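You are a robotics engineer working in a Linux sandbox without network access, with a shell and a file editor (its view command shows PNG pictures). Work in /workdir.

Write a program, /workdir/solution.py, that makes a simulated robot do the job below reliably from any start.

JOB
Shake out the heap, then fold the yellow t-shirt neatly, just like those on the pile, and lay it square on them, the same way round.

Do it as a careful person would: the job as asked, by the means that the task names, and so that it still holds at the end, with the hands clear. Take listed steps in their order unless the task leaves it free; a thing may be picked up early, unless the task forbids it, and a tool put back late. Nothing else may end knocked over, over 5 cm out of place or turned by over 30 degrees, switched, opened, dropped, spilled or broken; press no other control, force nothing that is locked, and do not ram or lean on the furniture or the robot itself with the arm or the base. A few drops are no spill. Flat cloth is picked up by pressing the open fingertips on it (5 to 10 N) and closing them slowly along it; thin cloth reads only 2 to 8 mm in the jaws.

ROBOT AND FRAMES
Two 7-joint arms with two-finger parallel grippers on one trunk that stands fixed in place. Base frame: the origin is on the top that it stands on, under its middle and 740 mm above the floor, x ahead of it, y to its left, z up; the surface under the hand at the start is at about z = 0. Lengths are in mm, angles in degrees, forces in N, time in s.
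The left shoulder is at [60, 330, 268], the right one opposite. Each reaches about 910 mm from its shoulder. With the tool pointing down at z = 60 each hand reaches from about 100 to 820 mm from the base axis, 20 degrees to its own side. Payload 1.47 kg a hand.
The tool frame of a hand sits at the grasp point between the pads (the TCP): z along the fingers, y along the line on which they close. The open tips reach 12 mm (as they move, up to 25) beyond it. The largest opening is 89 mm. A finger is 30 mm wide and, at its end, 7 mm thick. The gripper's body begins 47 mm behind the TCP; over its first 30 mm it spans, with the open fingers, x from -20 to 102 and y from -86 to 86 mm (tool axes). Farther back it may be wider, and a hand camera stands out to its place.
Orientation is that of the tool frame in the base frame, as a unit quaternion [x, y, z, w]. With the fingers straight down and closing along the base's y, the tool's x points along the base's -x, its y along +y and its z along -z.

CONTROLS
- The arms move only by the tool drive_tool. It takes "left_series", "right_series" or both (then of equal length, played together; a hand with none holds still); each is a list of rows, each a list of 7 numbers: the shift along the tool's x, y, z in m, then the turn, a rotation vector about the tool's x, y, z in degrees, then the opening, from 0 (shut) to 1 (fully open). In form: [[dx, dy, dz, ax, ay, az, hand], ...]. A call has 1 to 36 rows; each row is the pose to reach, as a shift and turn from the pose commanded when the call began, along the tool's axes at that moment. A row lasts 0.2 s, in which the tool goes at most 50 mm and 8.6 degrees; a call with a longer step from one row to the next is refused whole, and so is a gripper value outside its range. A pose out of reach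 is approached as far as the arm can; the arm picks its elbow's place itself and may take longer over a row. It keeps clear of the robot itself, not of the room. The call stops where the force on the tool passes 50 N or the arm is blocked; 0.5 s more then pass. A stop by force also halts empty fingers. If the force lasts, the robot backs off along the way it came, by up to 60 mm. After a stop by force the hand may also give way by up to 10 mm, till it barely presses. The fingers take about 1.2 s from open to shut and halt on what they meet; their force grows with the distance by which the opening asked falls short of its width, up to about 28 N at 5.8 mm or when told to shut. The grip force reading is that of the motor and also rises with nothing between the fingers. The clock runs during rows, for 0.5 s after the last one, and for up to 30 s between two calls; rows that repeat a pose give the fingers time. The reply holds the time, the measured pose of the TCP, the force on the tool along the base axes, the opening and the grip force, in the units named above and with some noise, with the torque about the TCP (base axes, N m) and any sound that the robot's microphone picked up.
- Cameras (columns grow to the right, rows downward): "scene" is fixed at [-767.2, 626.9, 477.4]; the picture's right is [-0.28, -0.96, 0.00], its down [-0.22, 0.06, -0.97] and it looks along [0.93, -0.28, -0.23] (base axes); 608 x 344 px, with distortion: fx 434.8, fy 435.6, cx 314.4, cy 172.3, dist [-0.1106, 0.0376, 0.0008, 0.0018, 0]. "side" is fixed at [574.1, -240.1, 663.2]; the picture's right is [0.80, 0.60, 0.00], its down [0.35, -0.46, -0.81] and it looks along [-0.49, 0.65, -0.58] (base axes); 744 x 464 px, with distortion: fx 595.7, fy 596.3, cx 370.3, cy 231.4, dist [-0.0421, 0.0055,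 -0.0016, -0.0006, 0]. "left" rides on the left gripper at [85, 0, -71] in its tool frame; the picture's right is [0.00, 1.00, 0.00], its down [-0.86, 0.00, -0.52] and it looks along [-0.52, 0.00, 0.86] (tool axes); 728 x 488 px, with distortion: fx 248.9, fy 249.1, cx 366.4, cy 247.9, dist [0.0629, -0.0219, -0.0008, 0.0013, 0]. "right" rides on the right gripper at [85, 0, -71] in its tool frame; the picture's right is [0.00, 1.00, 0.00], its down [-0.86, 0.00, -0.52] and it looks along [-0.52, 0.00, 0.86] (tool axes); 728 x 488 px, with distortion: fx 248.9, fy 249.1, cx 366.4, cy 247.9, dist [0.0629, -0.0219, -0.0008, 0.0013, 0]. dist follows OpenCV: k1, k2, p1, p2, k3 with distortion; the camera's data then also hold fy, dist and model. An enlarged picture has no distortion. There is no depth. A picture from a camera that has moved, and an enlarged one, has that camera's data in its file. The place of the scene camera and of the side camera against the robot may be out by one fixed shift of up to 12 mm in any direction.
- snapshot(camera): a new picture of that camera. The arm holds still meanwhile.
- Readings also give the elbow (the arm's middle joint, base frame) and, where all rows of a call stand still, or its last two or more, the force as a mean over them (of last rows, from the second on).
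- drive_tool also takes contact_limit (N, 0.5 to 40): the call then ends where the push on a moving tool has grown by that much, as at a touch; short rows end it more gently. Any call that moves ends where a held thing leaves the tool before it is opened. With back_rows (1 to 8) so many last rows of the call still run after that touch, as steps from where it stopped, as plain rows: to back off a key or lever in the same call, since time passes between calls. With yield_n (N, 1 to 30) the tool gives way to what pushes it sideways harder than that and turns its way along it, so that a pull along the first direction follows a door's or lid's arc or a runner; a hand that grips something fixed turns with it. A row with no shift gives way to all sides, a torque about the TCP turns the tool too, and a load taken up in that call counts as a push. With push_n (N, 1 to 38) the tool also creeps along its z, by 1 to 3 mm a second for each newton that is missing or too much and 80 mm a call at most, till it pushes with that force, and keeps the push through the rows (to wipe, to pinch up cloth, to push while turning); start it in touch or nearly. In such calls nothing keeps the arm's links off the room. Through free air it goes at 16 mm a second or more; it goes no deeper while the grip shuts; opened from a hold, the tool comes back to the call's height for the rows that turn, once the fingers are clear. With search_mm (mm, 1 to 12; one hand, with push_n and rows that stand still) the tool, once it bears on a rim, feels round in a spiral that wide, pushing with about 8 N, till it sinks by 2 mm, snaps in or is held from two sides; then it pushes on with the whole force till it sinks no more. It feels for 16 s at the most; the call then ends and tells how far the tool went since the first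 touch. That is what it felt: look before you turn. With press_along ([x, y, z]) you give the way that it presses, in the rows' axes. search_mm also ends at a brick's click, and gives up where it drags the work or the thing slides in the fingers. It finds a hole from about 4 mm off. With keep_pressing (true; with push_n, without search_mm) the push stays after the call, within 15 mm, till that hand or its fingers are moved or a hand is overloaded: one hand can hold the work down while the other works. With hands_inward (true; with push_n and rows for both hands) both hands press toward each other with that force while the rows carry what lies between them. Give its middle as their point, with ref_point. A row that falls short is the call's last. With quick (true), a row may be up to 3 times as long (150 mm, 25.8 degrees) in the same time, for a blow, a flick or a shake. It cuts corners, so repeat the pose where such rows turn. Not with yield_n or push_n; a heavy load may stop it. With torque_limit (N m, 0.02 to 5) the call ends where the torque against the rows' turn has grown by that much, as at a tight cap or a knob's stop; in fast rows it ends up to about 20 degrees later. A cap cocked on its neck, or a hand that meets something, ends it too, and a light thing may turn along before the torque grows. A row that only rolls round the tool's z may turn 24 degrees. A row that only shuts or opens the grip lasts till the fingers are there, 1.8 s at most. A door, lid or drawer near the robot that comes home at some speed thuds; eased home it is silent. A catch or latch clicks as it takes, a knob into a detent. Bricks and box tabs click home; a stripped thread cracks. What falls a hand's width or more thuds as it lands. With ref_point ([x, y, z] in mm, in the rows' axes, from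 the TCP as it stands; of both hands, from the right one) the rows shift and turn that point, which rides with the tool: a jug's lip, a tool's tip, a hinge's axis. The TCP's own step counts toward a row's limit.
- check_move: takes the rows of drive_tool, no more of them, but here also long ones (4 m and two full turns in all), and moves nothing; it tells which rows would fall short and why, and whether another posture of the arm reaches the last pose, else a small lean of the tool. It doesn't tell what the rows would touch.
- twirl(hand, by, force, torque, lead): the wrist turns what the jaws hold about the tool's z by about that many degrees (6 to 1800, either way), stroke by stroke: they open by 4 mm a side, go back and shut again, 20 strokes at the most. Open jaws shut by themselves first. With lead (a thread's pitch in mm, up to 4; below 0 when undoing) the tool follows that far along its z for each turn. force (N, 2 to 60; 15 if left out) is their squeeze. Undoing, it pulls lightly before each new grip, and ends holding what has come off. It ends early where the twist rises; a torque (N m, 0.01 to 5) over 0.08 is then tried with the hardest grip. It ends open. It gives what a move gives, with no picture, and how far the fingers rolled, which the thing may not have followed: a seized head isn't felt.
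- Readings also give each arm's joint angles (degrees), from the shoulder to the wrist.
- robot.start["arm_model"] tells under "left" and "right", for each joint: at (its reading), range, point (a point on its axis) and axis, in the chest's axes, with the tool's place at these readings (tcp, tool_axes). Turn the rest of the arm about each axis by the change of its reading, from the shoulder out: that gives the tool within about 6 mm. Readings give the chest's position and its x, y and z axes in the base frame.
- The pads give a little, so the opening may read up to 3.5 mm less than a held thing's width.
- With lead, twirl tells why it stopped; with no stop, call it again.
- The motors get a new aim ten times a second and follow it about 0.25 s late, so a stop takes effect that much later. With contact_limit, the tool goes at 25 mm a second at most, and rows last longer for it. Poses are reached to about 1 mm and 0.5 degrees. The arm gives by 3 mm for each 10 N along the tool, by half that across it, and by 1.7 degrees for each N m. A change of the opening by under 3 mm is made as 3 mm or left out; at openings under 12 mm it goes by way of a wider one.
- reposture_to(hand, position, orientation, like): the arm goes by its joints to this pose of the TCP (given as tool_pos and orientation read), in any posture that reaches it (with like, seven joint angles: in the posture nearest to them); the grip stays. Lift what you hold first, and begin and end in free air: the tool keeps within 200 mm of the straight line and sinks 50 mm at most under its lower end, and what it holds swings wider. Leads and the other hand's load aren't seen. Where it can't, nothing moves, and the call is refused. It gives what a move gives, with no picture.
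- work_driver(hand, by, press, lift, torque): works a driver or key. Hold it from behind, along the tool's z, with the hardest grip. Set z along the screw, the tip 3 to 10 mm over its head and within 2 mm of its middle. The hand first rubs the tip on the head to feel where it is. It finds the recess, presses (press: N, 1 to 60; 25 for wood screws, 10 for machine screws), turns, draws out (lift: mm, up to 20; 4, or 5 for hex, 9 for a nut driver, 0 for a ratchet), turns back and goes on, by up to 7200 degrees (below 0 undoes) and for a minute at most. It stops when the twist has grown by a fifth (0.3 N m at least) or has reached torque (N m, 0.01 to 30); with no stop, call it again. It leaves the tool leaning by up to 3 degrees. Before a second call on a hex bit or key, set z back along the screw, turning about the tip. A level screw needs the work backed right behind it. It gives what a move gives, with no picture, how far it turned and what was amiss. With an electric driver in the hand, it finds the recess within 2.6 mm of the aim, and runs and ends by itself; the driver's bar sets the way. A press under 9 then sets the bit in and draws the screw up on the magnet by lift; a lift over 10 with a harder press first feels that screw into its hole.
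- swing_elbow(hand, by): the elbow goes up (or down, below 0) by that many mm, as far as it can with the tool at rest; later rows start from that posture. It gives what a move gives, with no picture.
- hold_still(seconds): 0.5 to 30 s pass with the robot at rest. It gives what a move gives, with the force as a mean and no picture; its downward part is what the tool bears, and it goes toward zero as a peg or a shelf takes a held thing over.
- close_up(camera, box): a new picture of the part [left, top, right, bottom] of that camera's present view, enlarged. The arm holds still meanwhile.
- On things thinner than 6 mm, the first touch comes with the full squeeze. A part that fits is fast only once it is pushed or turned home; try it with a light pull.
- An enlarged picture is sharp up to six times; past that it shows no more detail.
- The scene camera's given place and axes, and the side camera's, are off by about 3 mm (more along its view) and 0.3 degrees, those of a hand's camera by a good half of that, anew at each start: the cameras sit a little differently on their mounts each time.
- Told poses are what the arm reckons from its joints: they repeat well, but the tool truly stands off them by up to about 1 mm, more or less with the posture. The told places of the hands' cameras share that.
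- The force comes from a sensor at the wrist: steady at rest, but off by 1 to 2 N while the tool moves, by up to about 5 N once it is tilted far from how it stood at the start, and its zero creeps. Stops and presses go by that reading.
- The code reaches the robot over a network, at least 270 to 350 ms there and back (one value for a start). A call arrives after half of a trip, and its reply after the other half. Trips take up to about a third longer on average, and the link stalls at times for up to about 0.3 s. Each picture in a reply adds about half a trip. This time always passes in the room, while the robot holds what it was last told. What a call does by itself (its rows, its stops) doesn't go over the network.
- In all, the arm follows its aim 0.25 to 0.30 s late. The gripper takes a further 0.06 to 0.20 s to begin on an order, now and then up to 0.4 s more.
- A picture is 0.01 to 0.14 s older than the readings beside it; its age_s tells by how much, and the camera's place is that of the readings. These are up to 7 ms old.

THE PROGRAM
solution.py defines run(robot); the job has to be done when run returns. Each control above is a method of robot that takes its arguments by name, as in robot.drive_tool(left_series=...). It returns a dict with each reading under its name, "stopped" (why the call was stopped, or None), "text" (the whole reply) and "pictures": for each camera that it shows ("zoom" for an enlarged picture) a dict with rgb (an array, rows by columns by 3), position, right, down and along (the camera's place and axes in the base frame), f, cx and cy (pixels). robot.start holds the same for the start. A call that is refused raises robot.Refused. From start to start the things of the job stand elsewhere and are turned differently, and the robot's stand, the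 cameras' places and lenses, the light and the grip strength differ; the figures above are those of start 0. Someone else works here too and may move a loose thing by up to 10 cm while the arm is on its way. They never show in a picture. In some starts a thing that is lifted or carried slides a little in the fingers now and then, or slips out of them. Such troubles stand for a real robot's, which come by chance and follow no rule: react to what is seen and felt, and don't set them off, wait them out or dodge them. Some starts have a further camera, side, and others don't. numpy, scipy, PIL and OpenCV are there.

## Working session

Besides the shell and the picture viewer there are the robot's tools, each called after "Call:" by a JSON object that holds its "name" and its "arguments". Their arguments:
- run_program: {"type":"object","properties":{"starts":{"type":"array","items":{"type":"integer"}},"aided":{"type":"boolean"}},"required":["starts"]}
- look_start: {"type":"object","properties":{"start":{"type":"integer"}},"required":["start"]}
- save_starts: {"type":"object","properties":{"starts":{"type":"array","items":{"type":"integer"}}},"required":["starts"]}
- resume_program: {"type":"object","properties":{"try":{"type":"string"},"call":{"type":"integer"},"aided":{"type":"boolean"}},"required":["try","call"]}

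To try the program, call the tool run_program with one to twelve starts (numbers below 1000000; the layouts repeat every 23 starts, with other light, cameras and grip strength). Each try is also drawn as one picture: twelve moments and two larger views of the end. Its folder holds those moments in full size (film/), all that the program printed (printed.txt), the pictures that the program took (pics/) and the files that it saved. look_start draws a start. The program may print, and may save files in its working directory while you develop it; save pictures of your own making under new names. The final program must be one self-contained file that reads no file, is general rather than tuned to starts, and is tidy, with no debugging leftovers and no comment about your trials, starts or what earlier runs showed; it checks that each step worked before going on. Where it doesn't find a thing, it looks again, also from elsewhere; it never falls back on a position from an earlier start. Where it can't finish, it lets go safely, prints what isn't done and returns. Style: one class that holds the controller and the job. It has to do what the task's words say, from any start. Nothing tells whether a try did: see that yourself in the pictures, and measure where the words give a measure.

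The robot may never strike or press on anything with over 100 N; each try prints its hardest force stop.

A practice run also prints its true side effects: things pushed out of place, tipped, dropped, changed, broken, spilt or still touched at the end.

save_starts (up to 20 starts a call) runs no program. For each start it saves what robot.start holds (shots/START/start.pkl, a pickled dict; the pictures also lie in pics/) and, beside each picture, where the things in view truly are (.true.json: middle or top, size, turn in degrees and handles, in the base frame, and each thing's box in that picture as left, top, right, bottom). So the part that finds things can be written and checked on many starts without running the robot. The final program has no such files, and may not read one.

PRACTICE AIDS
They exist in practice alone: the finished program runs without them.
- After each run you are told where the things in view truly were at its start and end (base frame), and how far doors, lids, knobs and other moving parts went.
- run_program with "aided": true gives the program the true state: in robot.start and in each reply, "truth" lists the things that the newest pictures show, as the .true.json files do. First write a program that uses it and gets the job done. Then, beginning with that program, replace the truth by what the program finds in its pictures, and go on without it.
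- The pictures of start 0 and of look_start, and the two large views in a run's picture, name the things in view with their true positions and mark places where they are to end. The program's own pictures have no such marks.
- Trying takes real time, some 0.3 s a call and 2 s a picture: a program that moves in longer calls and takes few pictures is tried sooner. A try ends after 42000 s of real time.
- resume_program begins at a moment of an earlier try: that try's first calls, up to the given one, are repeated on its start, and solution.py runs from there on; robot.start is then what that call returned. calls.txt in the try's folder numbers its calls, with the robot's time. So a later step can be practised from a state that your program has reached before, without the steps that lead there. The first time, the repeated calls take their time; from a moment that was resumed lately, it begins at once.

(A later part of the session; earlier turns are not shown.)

View /workdir/viz/a.jpg

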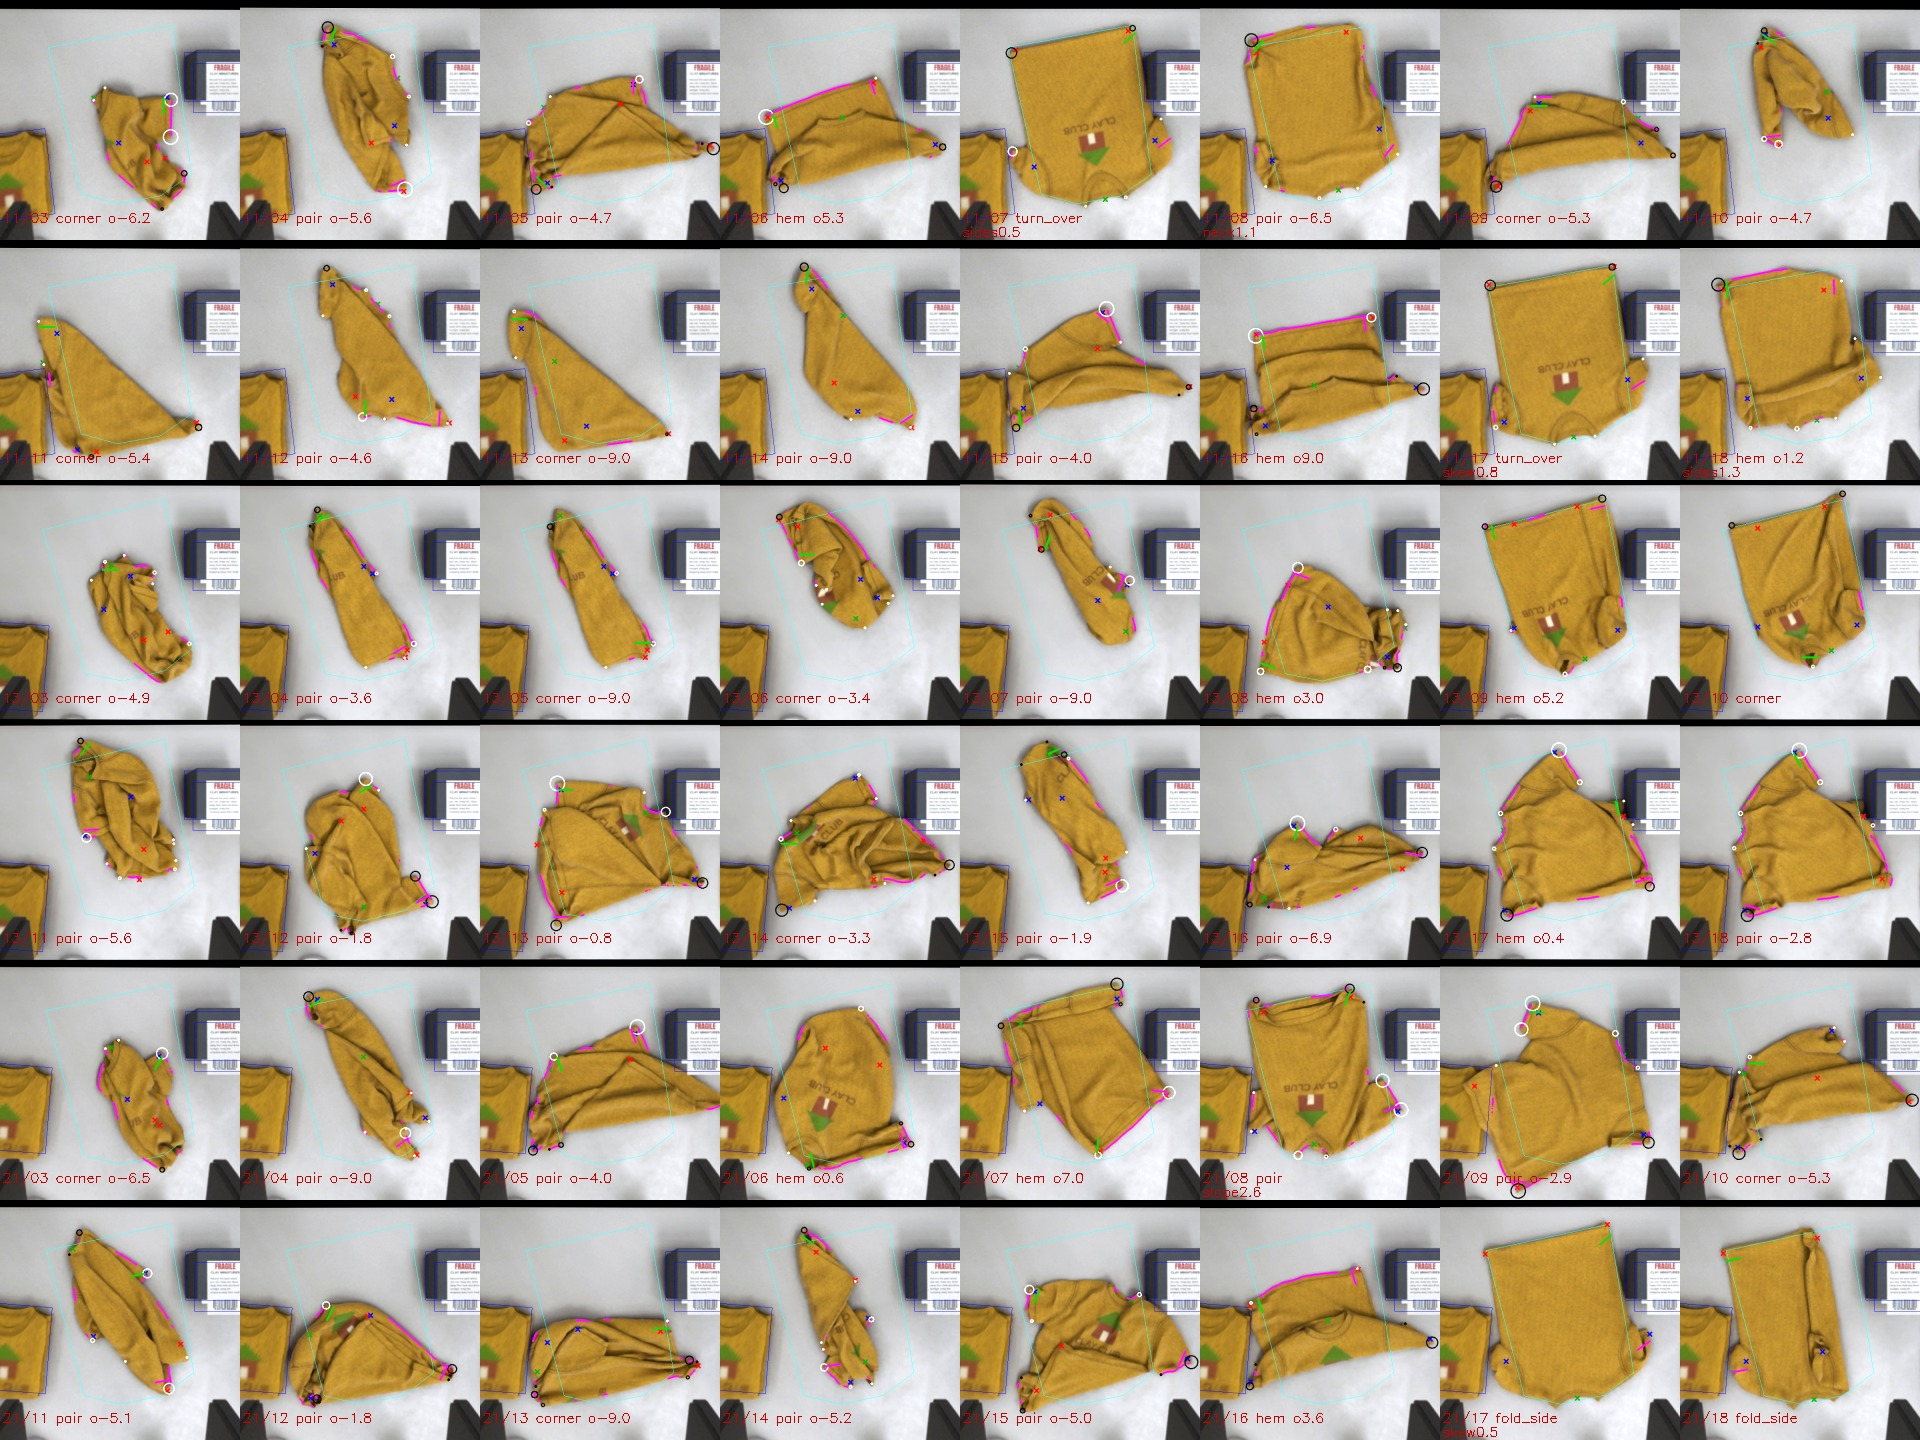

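```bash
cd /workdir; sed -n 1,420p src/core.py
```

```text
"""Shake out a t-shirt, fold it like those on the pile and lay it on them.

Lengths are in mm, angles in degrees. A frame is (x, y, heading) on the table, with u along
the heading and v to its left. A box is (frame, half sizes, height). A hand is placed by its
fingertips, by the heading of its camera's side and by its lean: the way and the angle by
which the fingers tip from straight down.
"""
import itertools
from types import SimpleNamespace

import cv2
import numpy as np
from scipy.ndimage import binary_dilation, gaussian_filter1d, grey_closing, map_coordinates
from scipy.signal import find_peaks
from scipy.spatial.transform import Rotation

LEFT, RIGHT = HANDS = "left", "right"
SIDE = {LEFT: 1, RIGHT: -1}
OTHER = {LEFT: RIGHT, RIGHT: LEFT}

# The robot.
SHOULDER = {hand: np.array([60.0, 330.0 * SIDE[hand], 268.0]) for hand in HANDS}
UPPER_ARM, FOREARM, WRIST_OFFSET, WRIST_TO_TIP, TCP_TO_TIP = 298.0, 351.0, 76.0, 270.0, 23.0
FULL_OPENING = 89.0
EMPTY_OPENING = 0.8
PARK = {LEFT: (340, 370, 330), RIGHT: (350, -300, 300)}
# Spheres that cover a hand: x, y, z from the fingertips, radius, and y per mm of opening.
HAND_SPHERES = np.array([
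    (0, 5, -18, 16, 0.5), (0, -5, -18, 16, -0.5), (0, 24, -70, 20, 0.5), (0, -24, -70, 20, -0.5),
    (84, 0, -88, 24, 0), (-52, 0, -122, 28, 0), (-52, 0, -150, 28, 0), (0, 0, -100, 40, 0),
    (0, 0, -145, 42, 0), (0, 0, -190, 50, 0), (0, 0, -235, 55, 0), (0, 0, -280, 55, 0)])
FINGERS, HAND_PARTS = 2, len(HAND_SPHERES)
RADII = np.r_[HAND_SPHERES[:, 3], 60, 55, 55, 70, 115, 60, 60, 65, 65, 65]
ELBOW = RADII.argmax()
ARM_MARGINS = np.where(np.arange(len(RADII)) < HAND_PARTS, 12, 28)
LEANS = np.array([lean for lean in itertools.product(range(-65, 66, 5), repeat=2)
                  if np.hypot(*lean) <= 66], float)

# A t-shirt, roughly; the folds go by what is measured.
SHIRT_LENGTH, HEM_WIDTH, HEM_TO_PRINT = 415.0, 315.0, 290.0

# Top views have one pixel to the mm: column and row are x and y from this corner.
MAP_CORNER, MAP_SIZE = np.array([0, -400]), (820, 1250)


def heading(angle):
    return np.array([np.cos(np.radians(angle)), np.sin(np.radians(angle))])


def bearing(vector):
    return float(np.degrees(np.arctan2(vector[1], vector[0])))


def wrap(angle):
    return (angle + 180) % 360 - 180


def length(vectors):
    return np.linalg.norm(vectors, axis=-1)


def to_base(frame, points):
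    return frame[:2] + np.asarray(points) @ [heading(frame[2]), heading(frame[2] + 90)]


def to_frame(frame, points):
    return (np.asarray(points) - frame[:2]) @ np.c_[heading(frame[2]), heading(frame[2] + 90)]


def spot(frame, u, v, z):
    return np.append(to_base(frame, (u, v)), z)


def box_gap(box, points):
    """Distance of 3D points from a box that stands on the table; below zero inside it."""
    frame, half, height = box
    beyond = np.concatenate([np.abs(to_frame(frame, points[..., :2])) - half,
                             points[..., 2:] - height], axis=-1)
    return length(np.maximum(beyond, 0)) + np.minimum(beyond.max(axis=-1), 0)


def tool_rotation(lean, camera):
    tipping = np.asarray(lean, float) @ [[0, -1, 0], [1, 0, 0]]
    upright = Rotation.from_euler("xz", [180, camera], degrees=True)
    return Rotation.from_rotvec(tipping, degrees=True) * upright


class ShirtFolder:
    class Setback(Exception):
        """A step did not come out as it should."""

    def __init__(self, robot):
        self.robot = robot
        self.state = robot.start
        self.opening = {hand: self.width(hand) for hand in HANDS}
        self.aim = {hand: (np.zeros(2), 0.0) for hand in HANDS}
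        self.held = set()
        self.table_end = np.array([np.inf, np.inf])
        self.obstacles = []
        self.pile = self.pile_print = self.site = None
        self.shirt = self.outline = self.shade = self.shirt_print = self.prints = None
        self.last_held, self.missed = [], []
        self.on_pile = False

    # ---------------------------------------------------------------- arm model

    def width(self, hand):
        return self.state[hand + "_gripper_width"]

    def pose(self, hand):
        rotation = Rotation.from_quat(self.state[hand + "_orientation"])
        return self.state[hand + "_tool_pos"] + rotation.apply([0, 0, TCP_TO_TIP]), rotation

    def tip(self, hand):
        return self.pose(hand)[0]

    def spheres(self, hand, tip, rotation):
        """Centres of the spheres round hand and arm (elbow up), and the wrist's distance."""
        axes = rotation.as_matrix().reshape(-1, 3, 3)
        local = HAND_SPHERES[:, :3] + np.outer(HAND_SPHERES[:, 4] * self.opening[hand], [0, 1, 0])
        parts = np.reshape(tip, (-1, 1, 3)) + np.einsum("nij,kj->nki", axes, local)
        along = axes[:, :, 2]
        flange = tip - WRIST_TO_TIP * along - SHOULDER[hand]
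        radial = flange * [1, 1, 0] / length(flange[:, :2])[:, None]
        outward = radial - along * (radial * along).sum(axis=1, keepdims=True)
        wrist = flange - WRIST_OFFSET * outward / length(outward)[:, None]
        reach = length(wrist)[:, None]
        upward = (wrist * radial).sum(axis=1, keepdims=True) * [0, 0, 1] - wrist[:, 2:] * radial
        share = np.clip((UPPER_ARM**2 - FOREARM**2 + reach**2) / (2 * reach), -UPPER_ARM, UPPER_ARM)
        elbow = (share * wrist + np.sqrt(UPPER_ARM**2 - share**2) * upward) / reach
        arm = [wrist + part * (elbow - wrist) for part in (0, 0.25, 0.5, 0.75, 1)]
        arm += [elbow * part for part in (0.67, 0.33, 0)]
        arm += [np.broadcast_to([0, 0, drop], elbow.shape) for drop in (-100, -200)]
        return np.concatenate([parts, SHOULDER[hand] + np.stack(arm, axis=1)], axis=1), reach[:, 0]

    def room_gaps(self, centres):
        """How far each sphere is from the walls, the table and the things on it."""
        gaps = (self.table_end + (8, 0) - centres[..., :2]).min(axis=-1)
        gaps[:, ELBOW] -= 25
        gaps[:, FINGERS:] = np.minimum(gaps[:, FINGERS:], centres[:, FINGERS:, 2])
        for box in self.obstacles:
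            gaps = np.minimum(gaps, box_gap(box, centres) - 5)
        if self.pile is not None:
            gaps[:, FINGERS:] = np.minimum(gaps, box_gap(self.pile, centres))[:, FINGERS:]
        return gaps - RADII

    def choose_lean(self, hand, goal, other=None, level=False):
        """The lean nearest to the goal's that is in reach and clear of all, and its cost."""
        tip, wish, camera = goal
        leans = wish + LEANS
        centres, reach = self.spheres(hand, tip, tool_rotation(leans, camera))
        own = length(centres[:, FINGERS:HAND_PARTS, None] - centres[:, None, -4:])
        own = (own - RADII[-4:]).min(axis=2) - RADII[FINGERS:HAND_PARTS]
        lack = np.maximum(8 - self.room_gaps(centres), 0).sum(axis=1)
        lack += np.maximum(10 - own, 0).sum(axis=1) / 2
        lack += 2 * np.maximum(reach - 628, 0) + np.maximum(185 - reach, 0)
        if other is not None:
            apart = length(centres[:, :-4, None] - other) - RADII - RADII[:-4, None]
            lack += (np.maximum(ARM_MARGINS, ARM_MARGINS[:-4, None]) - apart).max(axis=(1, 2)).clip(0)
        cost = length(LEANS) + 3 * lack + 5 * np.maximum(length(leans) - 70, 0)
        if level:
            cost += 2 * np.abs(LEANS @ heading(camera + 90))
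        best = cost.argmin()
        return leans[best], cost[best]

    def plan(self, goals, level=False):
        """Poses for goals {hand: (tip, wished lean, camera)} that suit each other."""
        poses = {hand: self.pose(hand) for hand in HANDS if hand not in goals}
        for hand in list(goals) if len(goals) == 1 else (LEFT, RIGHT, LEFT):
            other = poses.get(OTHER[hand])
            if other is not None:
                other = self.spheres(OTHER[hand], *other)[0][0]
            lean, _ = self.choose_lean(hand, goals[hand], other, level)
            poses[hand] = goals[hand][0], tool_rotation(lean, goals[hand][2])
        return {hand: poses[hand] for hand in goals}

    @staticmethod
    def posture(hand, tip, rotation):
        """Joint angles that reach a pose with the elbow up and the arm in one plane."""
        along = rotation.apply([0, 0, 1])
        flange = tip - WRIST_TO_TIP * along - SHOULDER[hand]
        way = bearing(flange)
        pitch = bearing((-along[2], along[:2] @ heading(way)))
        wrist = (length(flange[:2]), flange[2]) - WRIST_OFFSET * heading(pitch)
        bend = (wrist @ wrist - UPPER_ARM**2 - FOREARM**2) / (2 * UPPER_ARM * FOREARM)
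        bend = np.degrees(np.arccos(np.clip(bend, -1, 1)))
        shoulder = bearing(wrist[::-1]) - bearing((UPPER_ARM, 0) + FOREARM * heading(bend)) - 10
        elbow = bend + 23
        roll = bearing((tool_rotation(pitch * heading(way), way).inv() * rotation).apply([1, 0, 0]))
        side = SIDE[hand]
        angles = -side * way, shoulder, 0, elbow, 0, 180 - pitch - shoulder - elbow, -side * roll
        return [float(angle) for angle in angles]

    # ---------------------------------------------------------------- moving

    def call(self, control, **arguments):
        try:
            reply = getattr(self.robot, control)(**arguments)
        except self.robot.Refused as refusal:
            raise self.Setback(f"{control} was refused: {refusal}") from None
        if "left_tool_pos" in reply:
            self.state = reply
        for hand in sorted(self.held):
            if self.width(hand) < EMPTY_OPENING:
                raise self.Setback(f"the cloth slipped from the {hand} hand")
        return reply

    def glide(self, stops, pace=45.0, **options):
        """Go straight through stops {hand: (tip, rotation, opening)}; True if a touch ended it."""
        poses = {hand: self.pose(hand) for hand in stops[0]}
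        rows = []
        for stop in stops:
            turns = {hand: (poses[hand][1].inv() * stop[hand][1]).as_rotvec() for hand in stop}
            count = max(max(length(stop[hand][0] - poses[hand][0]) / pace,
                            np.degrees(length(turns[hand])) / 8) for hand in stop)
            for part in np.linspace(0, 1, max(int(np.ceil(count)), 1) + 1)[1:]:
                rows.append({hand: (tip + part * (stop[hand][0] - tip),
                                    rotation * Rotation.from_rotvec(part * turns[hand]),
                                    stop[hand][2]) for hand, (tip, rotation) in poses.items()})
            poses = {hand: stop[hand][:2] for hand in stop}
        self.guard(rows)
        for first in range(0, len(rows), 36):
            part = rows[first:first + 36]
            series = {hand + "_series": self.series(hand, part) for hand in poses}
            self.opening.update({hand: part[-1][hand][2] for hand in poses})
            stopped = self.call("drive_tool", **series, **options)["stopped"]
            if stopped and "contact_limit" in options:
                return True
            if stopped:
                raise self.Setback(stopped)
            for hand in poses:
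                if "push_n" not in options and length(self.tip(hand) - part[-1][hand][0]) > 15:
                    raise self.Setback(f"the {hand} hand fell short")
        return False

    def series(self, hand, rows):
        start = np.array(self.state[hand + "_tool_pos"])
        back = self.pose(hand)[1].inv()
        return [[*(back.apply(tip - rotation.apply([0, 0, TCP_TO_TIP]) - start) / 1000).tolist(),
                 *(back * rotation).as_rotvec(degrees=True).tolist(),
                 float(np.clip(opening / FULL_OPENING, 0, 1))]
                for tip, rotation, opening in (row[hand] for row in rows)]

    def guard(self, rows):
        """Refuse rows that would take a hand into the other, a wall, the table or a thing on it."""
        parts = {}
        for hand in HANDS:
            tips, rotations = zip(self.pose(hand), *(row[hand][:2] for row in rows if hand in row))
            centres, _ = self.spheres(hand, np.array(tips), Rotation.concatenate(rotations))
            gaps = self.room_gaps(centres)[:, :HAND_PARTS].min(axis=1)
            if gaps.min() < min(gaps[0] - 2, -8):
                raise self.Setback(f"no room for the {hand} hand")
            parts[hand] = centres[:, :HAND_PARTS]
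        gaps = length(parts[LEFT][:, :, None] - parts[RIGHT][:, None]) - RADII[:HAND_PARTS]
        gaps = (gaps.min(axis=2) - RADII[:HAND_PARTS]).min(axis=1)
        if gaps.min() < min(gaps[0] - 2, -4):
            raise self.Setback("the hands would meet")

    def goal(self, hand, tip, lean=(0, 0), camera=None):
        camera = self.aim[hand][1] if camera is None else camera
        return np.array(tip, float), np.array(lean, float), float(camera)

    def move(self, *stops, pace=45.0, **options):
        """Go through stops {hand: (tip[, lean[, camera]])}, leaning the hands as they need."""
        last = {hand: (self.tip(hand), *self.aim[hand]) for hand in stops[0]}
        poses = []
        for stop in stops:
            goals = {hand: self.goal(hand, *stop[hand]) for hand in stop}
            count = max(max(length(goals[hand][0] - last[hand][0]) / 130,
                            abs(goals[hand][2] - last[hand][2]) / 45) for hand in stop)
            for part in np.linspace(0, 1, max(int(np.ceil(count)), 1) + 1)[1:]:
                between = {hand: [a + part * (b - a) for a, b in zip(last[hand], goals[hand])]
                           for hand in stop}
                poses.append({hand: (*pose, self.opening[hand])
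                              for hand, pose in self.plan(between).items()})
            self.aim.update({hand: goal[1:] for hand, goal in goals.items()})
            last = goals
        return self.glide(poses, pace, **options)

    def nudge(self, *shifts, opening=None, pace=45.0, **options):
        """Go through shifts {hand: vector} from where the hands are, without turning them."""
        stops = [{hand: (self.tip(hand) + vector, self.pose(hand)[1],
                         self.opening[hand] if opening is None else opening)
                  for hand, vector in shift.items()} for shift in shifts]
        return self.glide(stops, pace, **options)

    def travel(self, goals):
        """Take empty hands through free air to goals, which also straightens their arms."""
        for hand, (tip, rotation) in self.plan(goals).items():
            now, turned = self.pose(hand)
            if length(tip - now) < 3 and (turned.inv() * rotation).magnitude() < 0.03:
                continue
            self.call("reposture_to", hand=hand, orientation=rotation.as_quat().tolist(),
                      position=(tip - rotation.apply([0, 0, TCP_TO_TIP])).tolist(),
                      like=self.posture(hand, tip, rotation))
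            self.aim[hand] = goals[hand][1:]
            if length(self.tip(hand) - tip) > 15:
                raise self.Setback(f"the {hand} hand fell short")

    def park(self, hand):
        self.travel({hand: self.goal(hand, PARK[hand], camera=0)})

    def free_air(self, points, height):
        """Places near points {hand: point} where the hands can turn as they like."""
        shift = np.minimum(self.table_end - (190, 160) - np.max([*points.values()], axis=0)[:2], 0)
        ways = {hand: point[:2] + shift - SHOULDER[hand][:2] for hand, point in points.items()}
        return {hand: np.append(SHOULDER[hand][:2] + way * np.clip(length(way), 260, 800) / length(way), height)
                for hand, way in ways.items()}

    # ---------------------------------------------------------------- handling cloth

    def choose_grip(self, hand, point, cameras, lean=(0, 0)):
        """The goal at a point with the camera heading that leaves the hand most at ease."""
        outward = bearing(point[:2] - SHOULDER[hand][:2])
        goals = [self.goal(hand, point, lean, camera) for camera in cameras
                 if abs(camera - outward) < 160]
        if not goals:
            raise self.Setback(f"the {hand} hand cannot turn that far")
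        return min(goals, key=lambda goal: self.choose_lean(hand, goal, level=True)[1]
                   + abs(goal[2] - cameras[0]) / 8)

    def resting(self, goals, opening):
        """A stop at goals for which the lowest corner of the open fingertips is at their height."""
        self.opening.update({hand: opening for hand in goals})
        return {hand: (tip + (0, 0, np.abs(rotation.as_matrix()[2, :2]) @ (12, opening / 2 + 5)),
                       rotation, opening)
                for hand, (tip, rotation) in self.plan(goals, level=True).items()}

    @staticmethod
    def raised(stop, height):
        return {hand: (tip + (0, 0, height), *rest) for hand, (tip, *rest) in stop.items()}

    def approach(self, goals, opening):
        """Bring empty hands to a place above their goals."""
        starts = self.free_air({hand: goal[0] for hand, goal in goals.items()}, 190)
        self.travel({hand: (starts[hand], *goal[1:]) for hand, goal in goals.items()})
        self.opening.update({hand: opening for hand in goals})
        self.move({hand: (goal[0] + (0, 0, 95), *goal[1:]) for hand, goal in goals.items()})

    def pinch(self, grips, opening=40.0, slide=None, feel=False):
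        """Press the open fingertips on the cloth at grips {hand: goal} and close them on it."""
        hands = [hand for hand in HANDS if hand in grips]
        self.missed += [grips[hand][0][:2] for hand in hands]
        self.approach({hand: grips[hand] for hand in hands}, opening)
        for _ in range(3):
            stop = self.raised(self.resting({hand: grips[hand] for hand in hands}, opening), 7)
            self.glide([stop], pace=30, **({"contact_limit": 5} if feel else {}))
            shut = [{}, {}]
            for hand in hands:
                closing = heading(grips[hand][2] + 90)
                shift = closing * (closing @ slide[hand] if slide else 0)
                shut[0][hand] = *self.pose(hand), opening
                shut[1][hand] = self.tip(hand) + np.append(shift, 0), self.pose(hand)[1], 0
            self.glide(shut, push_n=8)
            self.held.update(hand for hand in hands if self.width(hand) >= EMPTY_OPENING)
            hands = [hand for hand in hands if hand not in self.held]
            if not hands:
                self.missed.clear()
                return
            opening += 10
            self.nudge({hand: (0, 0, 20) for hand in hands})
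            self.nudge({hand: (0, 0, 0) for hand in hands}, opening=opening)
        raise self.Setback("the fingers closed on nothing")

    def pat(self, frame, points, height=0.0):
        """Press lumps flat with the left fingertips at points (u, v), as deep as felt at the first."""
        goals = [{LEFT: self.goal(LEFT, spot(frame, u, v, height), camera=frame[2])} for u, v in points]
        self.approach(goals[0], 30)
        stops = [self.resting(goal, 30) for goal in goals]
        self.glide([self.raised(stops[0], 30)])
        self.glide(stops[:1], contact_limit=7)
        self.nudge({LEFT: (0, 0, 0)}, {LEFT: (0, 0, 0)}, push_n=7)
        floor = self.tip(LEFT)[2] - stops[0][LEFT][0][2]
        self.note("floor", z=floor)
        self.glide([self.raised(stop, floor + up) for stop in stops for up in (36, 0, 0, 36, 36)][3:])
        self.rise([LEFT])

    def release(self, ways=None, opening=22.0):
        """Let the cloth go, slip the fingers off it along ways {hand: 2D} and rise."""
        hands = sorted(self.held)
        self.held.clear()
        ways = {hand: np.append(ways[hand] if ways else (0, 0), 0) for hand in hands}
        self.nudge({hand: (0, 0, 0) for hand in hands}, opening=opening)
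        self.move(*({hand: (self.tip(hand) + off * ways[hand] + (0, 0, up), self.aim[hand][0])
                     for hand in hands} for off, up in ((18, 14), (22, 45))), pace=20)
        self.rise(hands)

    def rise(self, hands):
        """Take empty hands up and away from the walls, the right one first."""
        self.move({hand: (self.tip(hand) + (0, 0, 70), self.aim[hand][0] / 2) for hand in hands})
        for hand in sorted(hands, reverse=True):
            self.opening[hand] = FULL_OPENING
            self.move({hand: (self.free_air({hand: self.tip(hand)}, max(self.tip(hand)[2], 190))[hand],)})
            if hand == RIGHT:
                self.park(RIGHT)

    def shake(self):
        beats = [{hand: (0, 0, z) for hand in sorted(self.held)} for z in (-70, -70, 0, 0) * 2]
        self.nudge(*beats, pace=140, quick=True)

    def stretch(self, most):
        """Draw the hands apart until the cloth is taut or spans the most; return its span."""
        across = self.tip(LEFT) - self.tip(RIGHT)
        span = length(across)
        if span > most - 8:
            return span
        shift = {hand: SIDE[hand] * across / span * (most - span) / 2 for hand in HANDS}
        taut = self.nudge(shift, pace=3, contact_limit=2.5)
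        return length(self.tip(LEFT) - self.tip(RIGHT)) - 10 * taut

    def set_down(self):
        """Draw what is still held out over the site and take both hands away."""
        self.held = {hand for hand in self.held if self.width(hand) >= EMPTY_OPENING}
        carrier = min(self.held, default=None)
        idle = [hand for hand in HANDS if hand != carrier]
        self.held -= set(idle)
        self.nudge({hand: (0, 0, 0) for hand in idle}, opening=30)
        if carrier == RIGHT:
            self.move(self.lifted(max(self.tip(RIGHT)[2], 150)),
                      {RIGHT: (spot(self.site, 60, -180, 480), (0, 0), self.site[2])})
```

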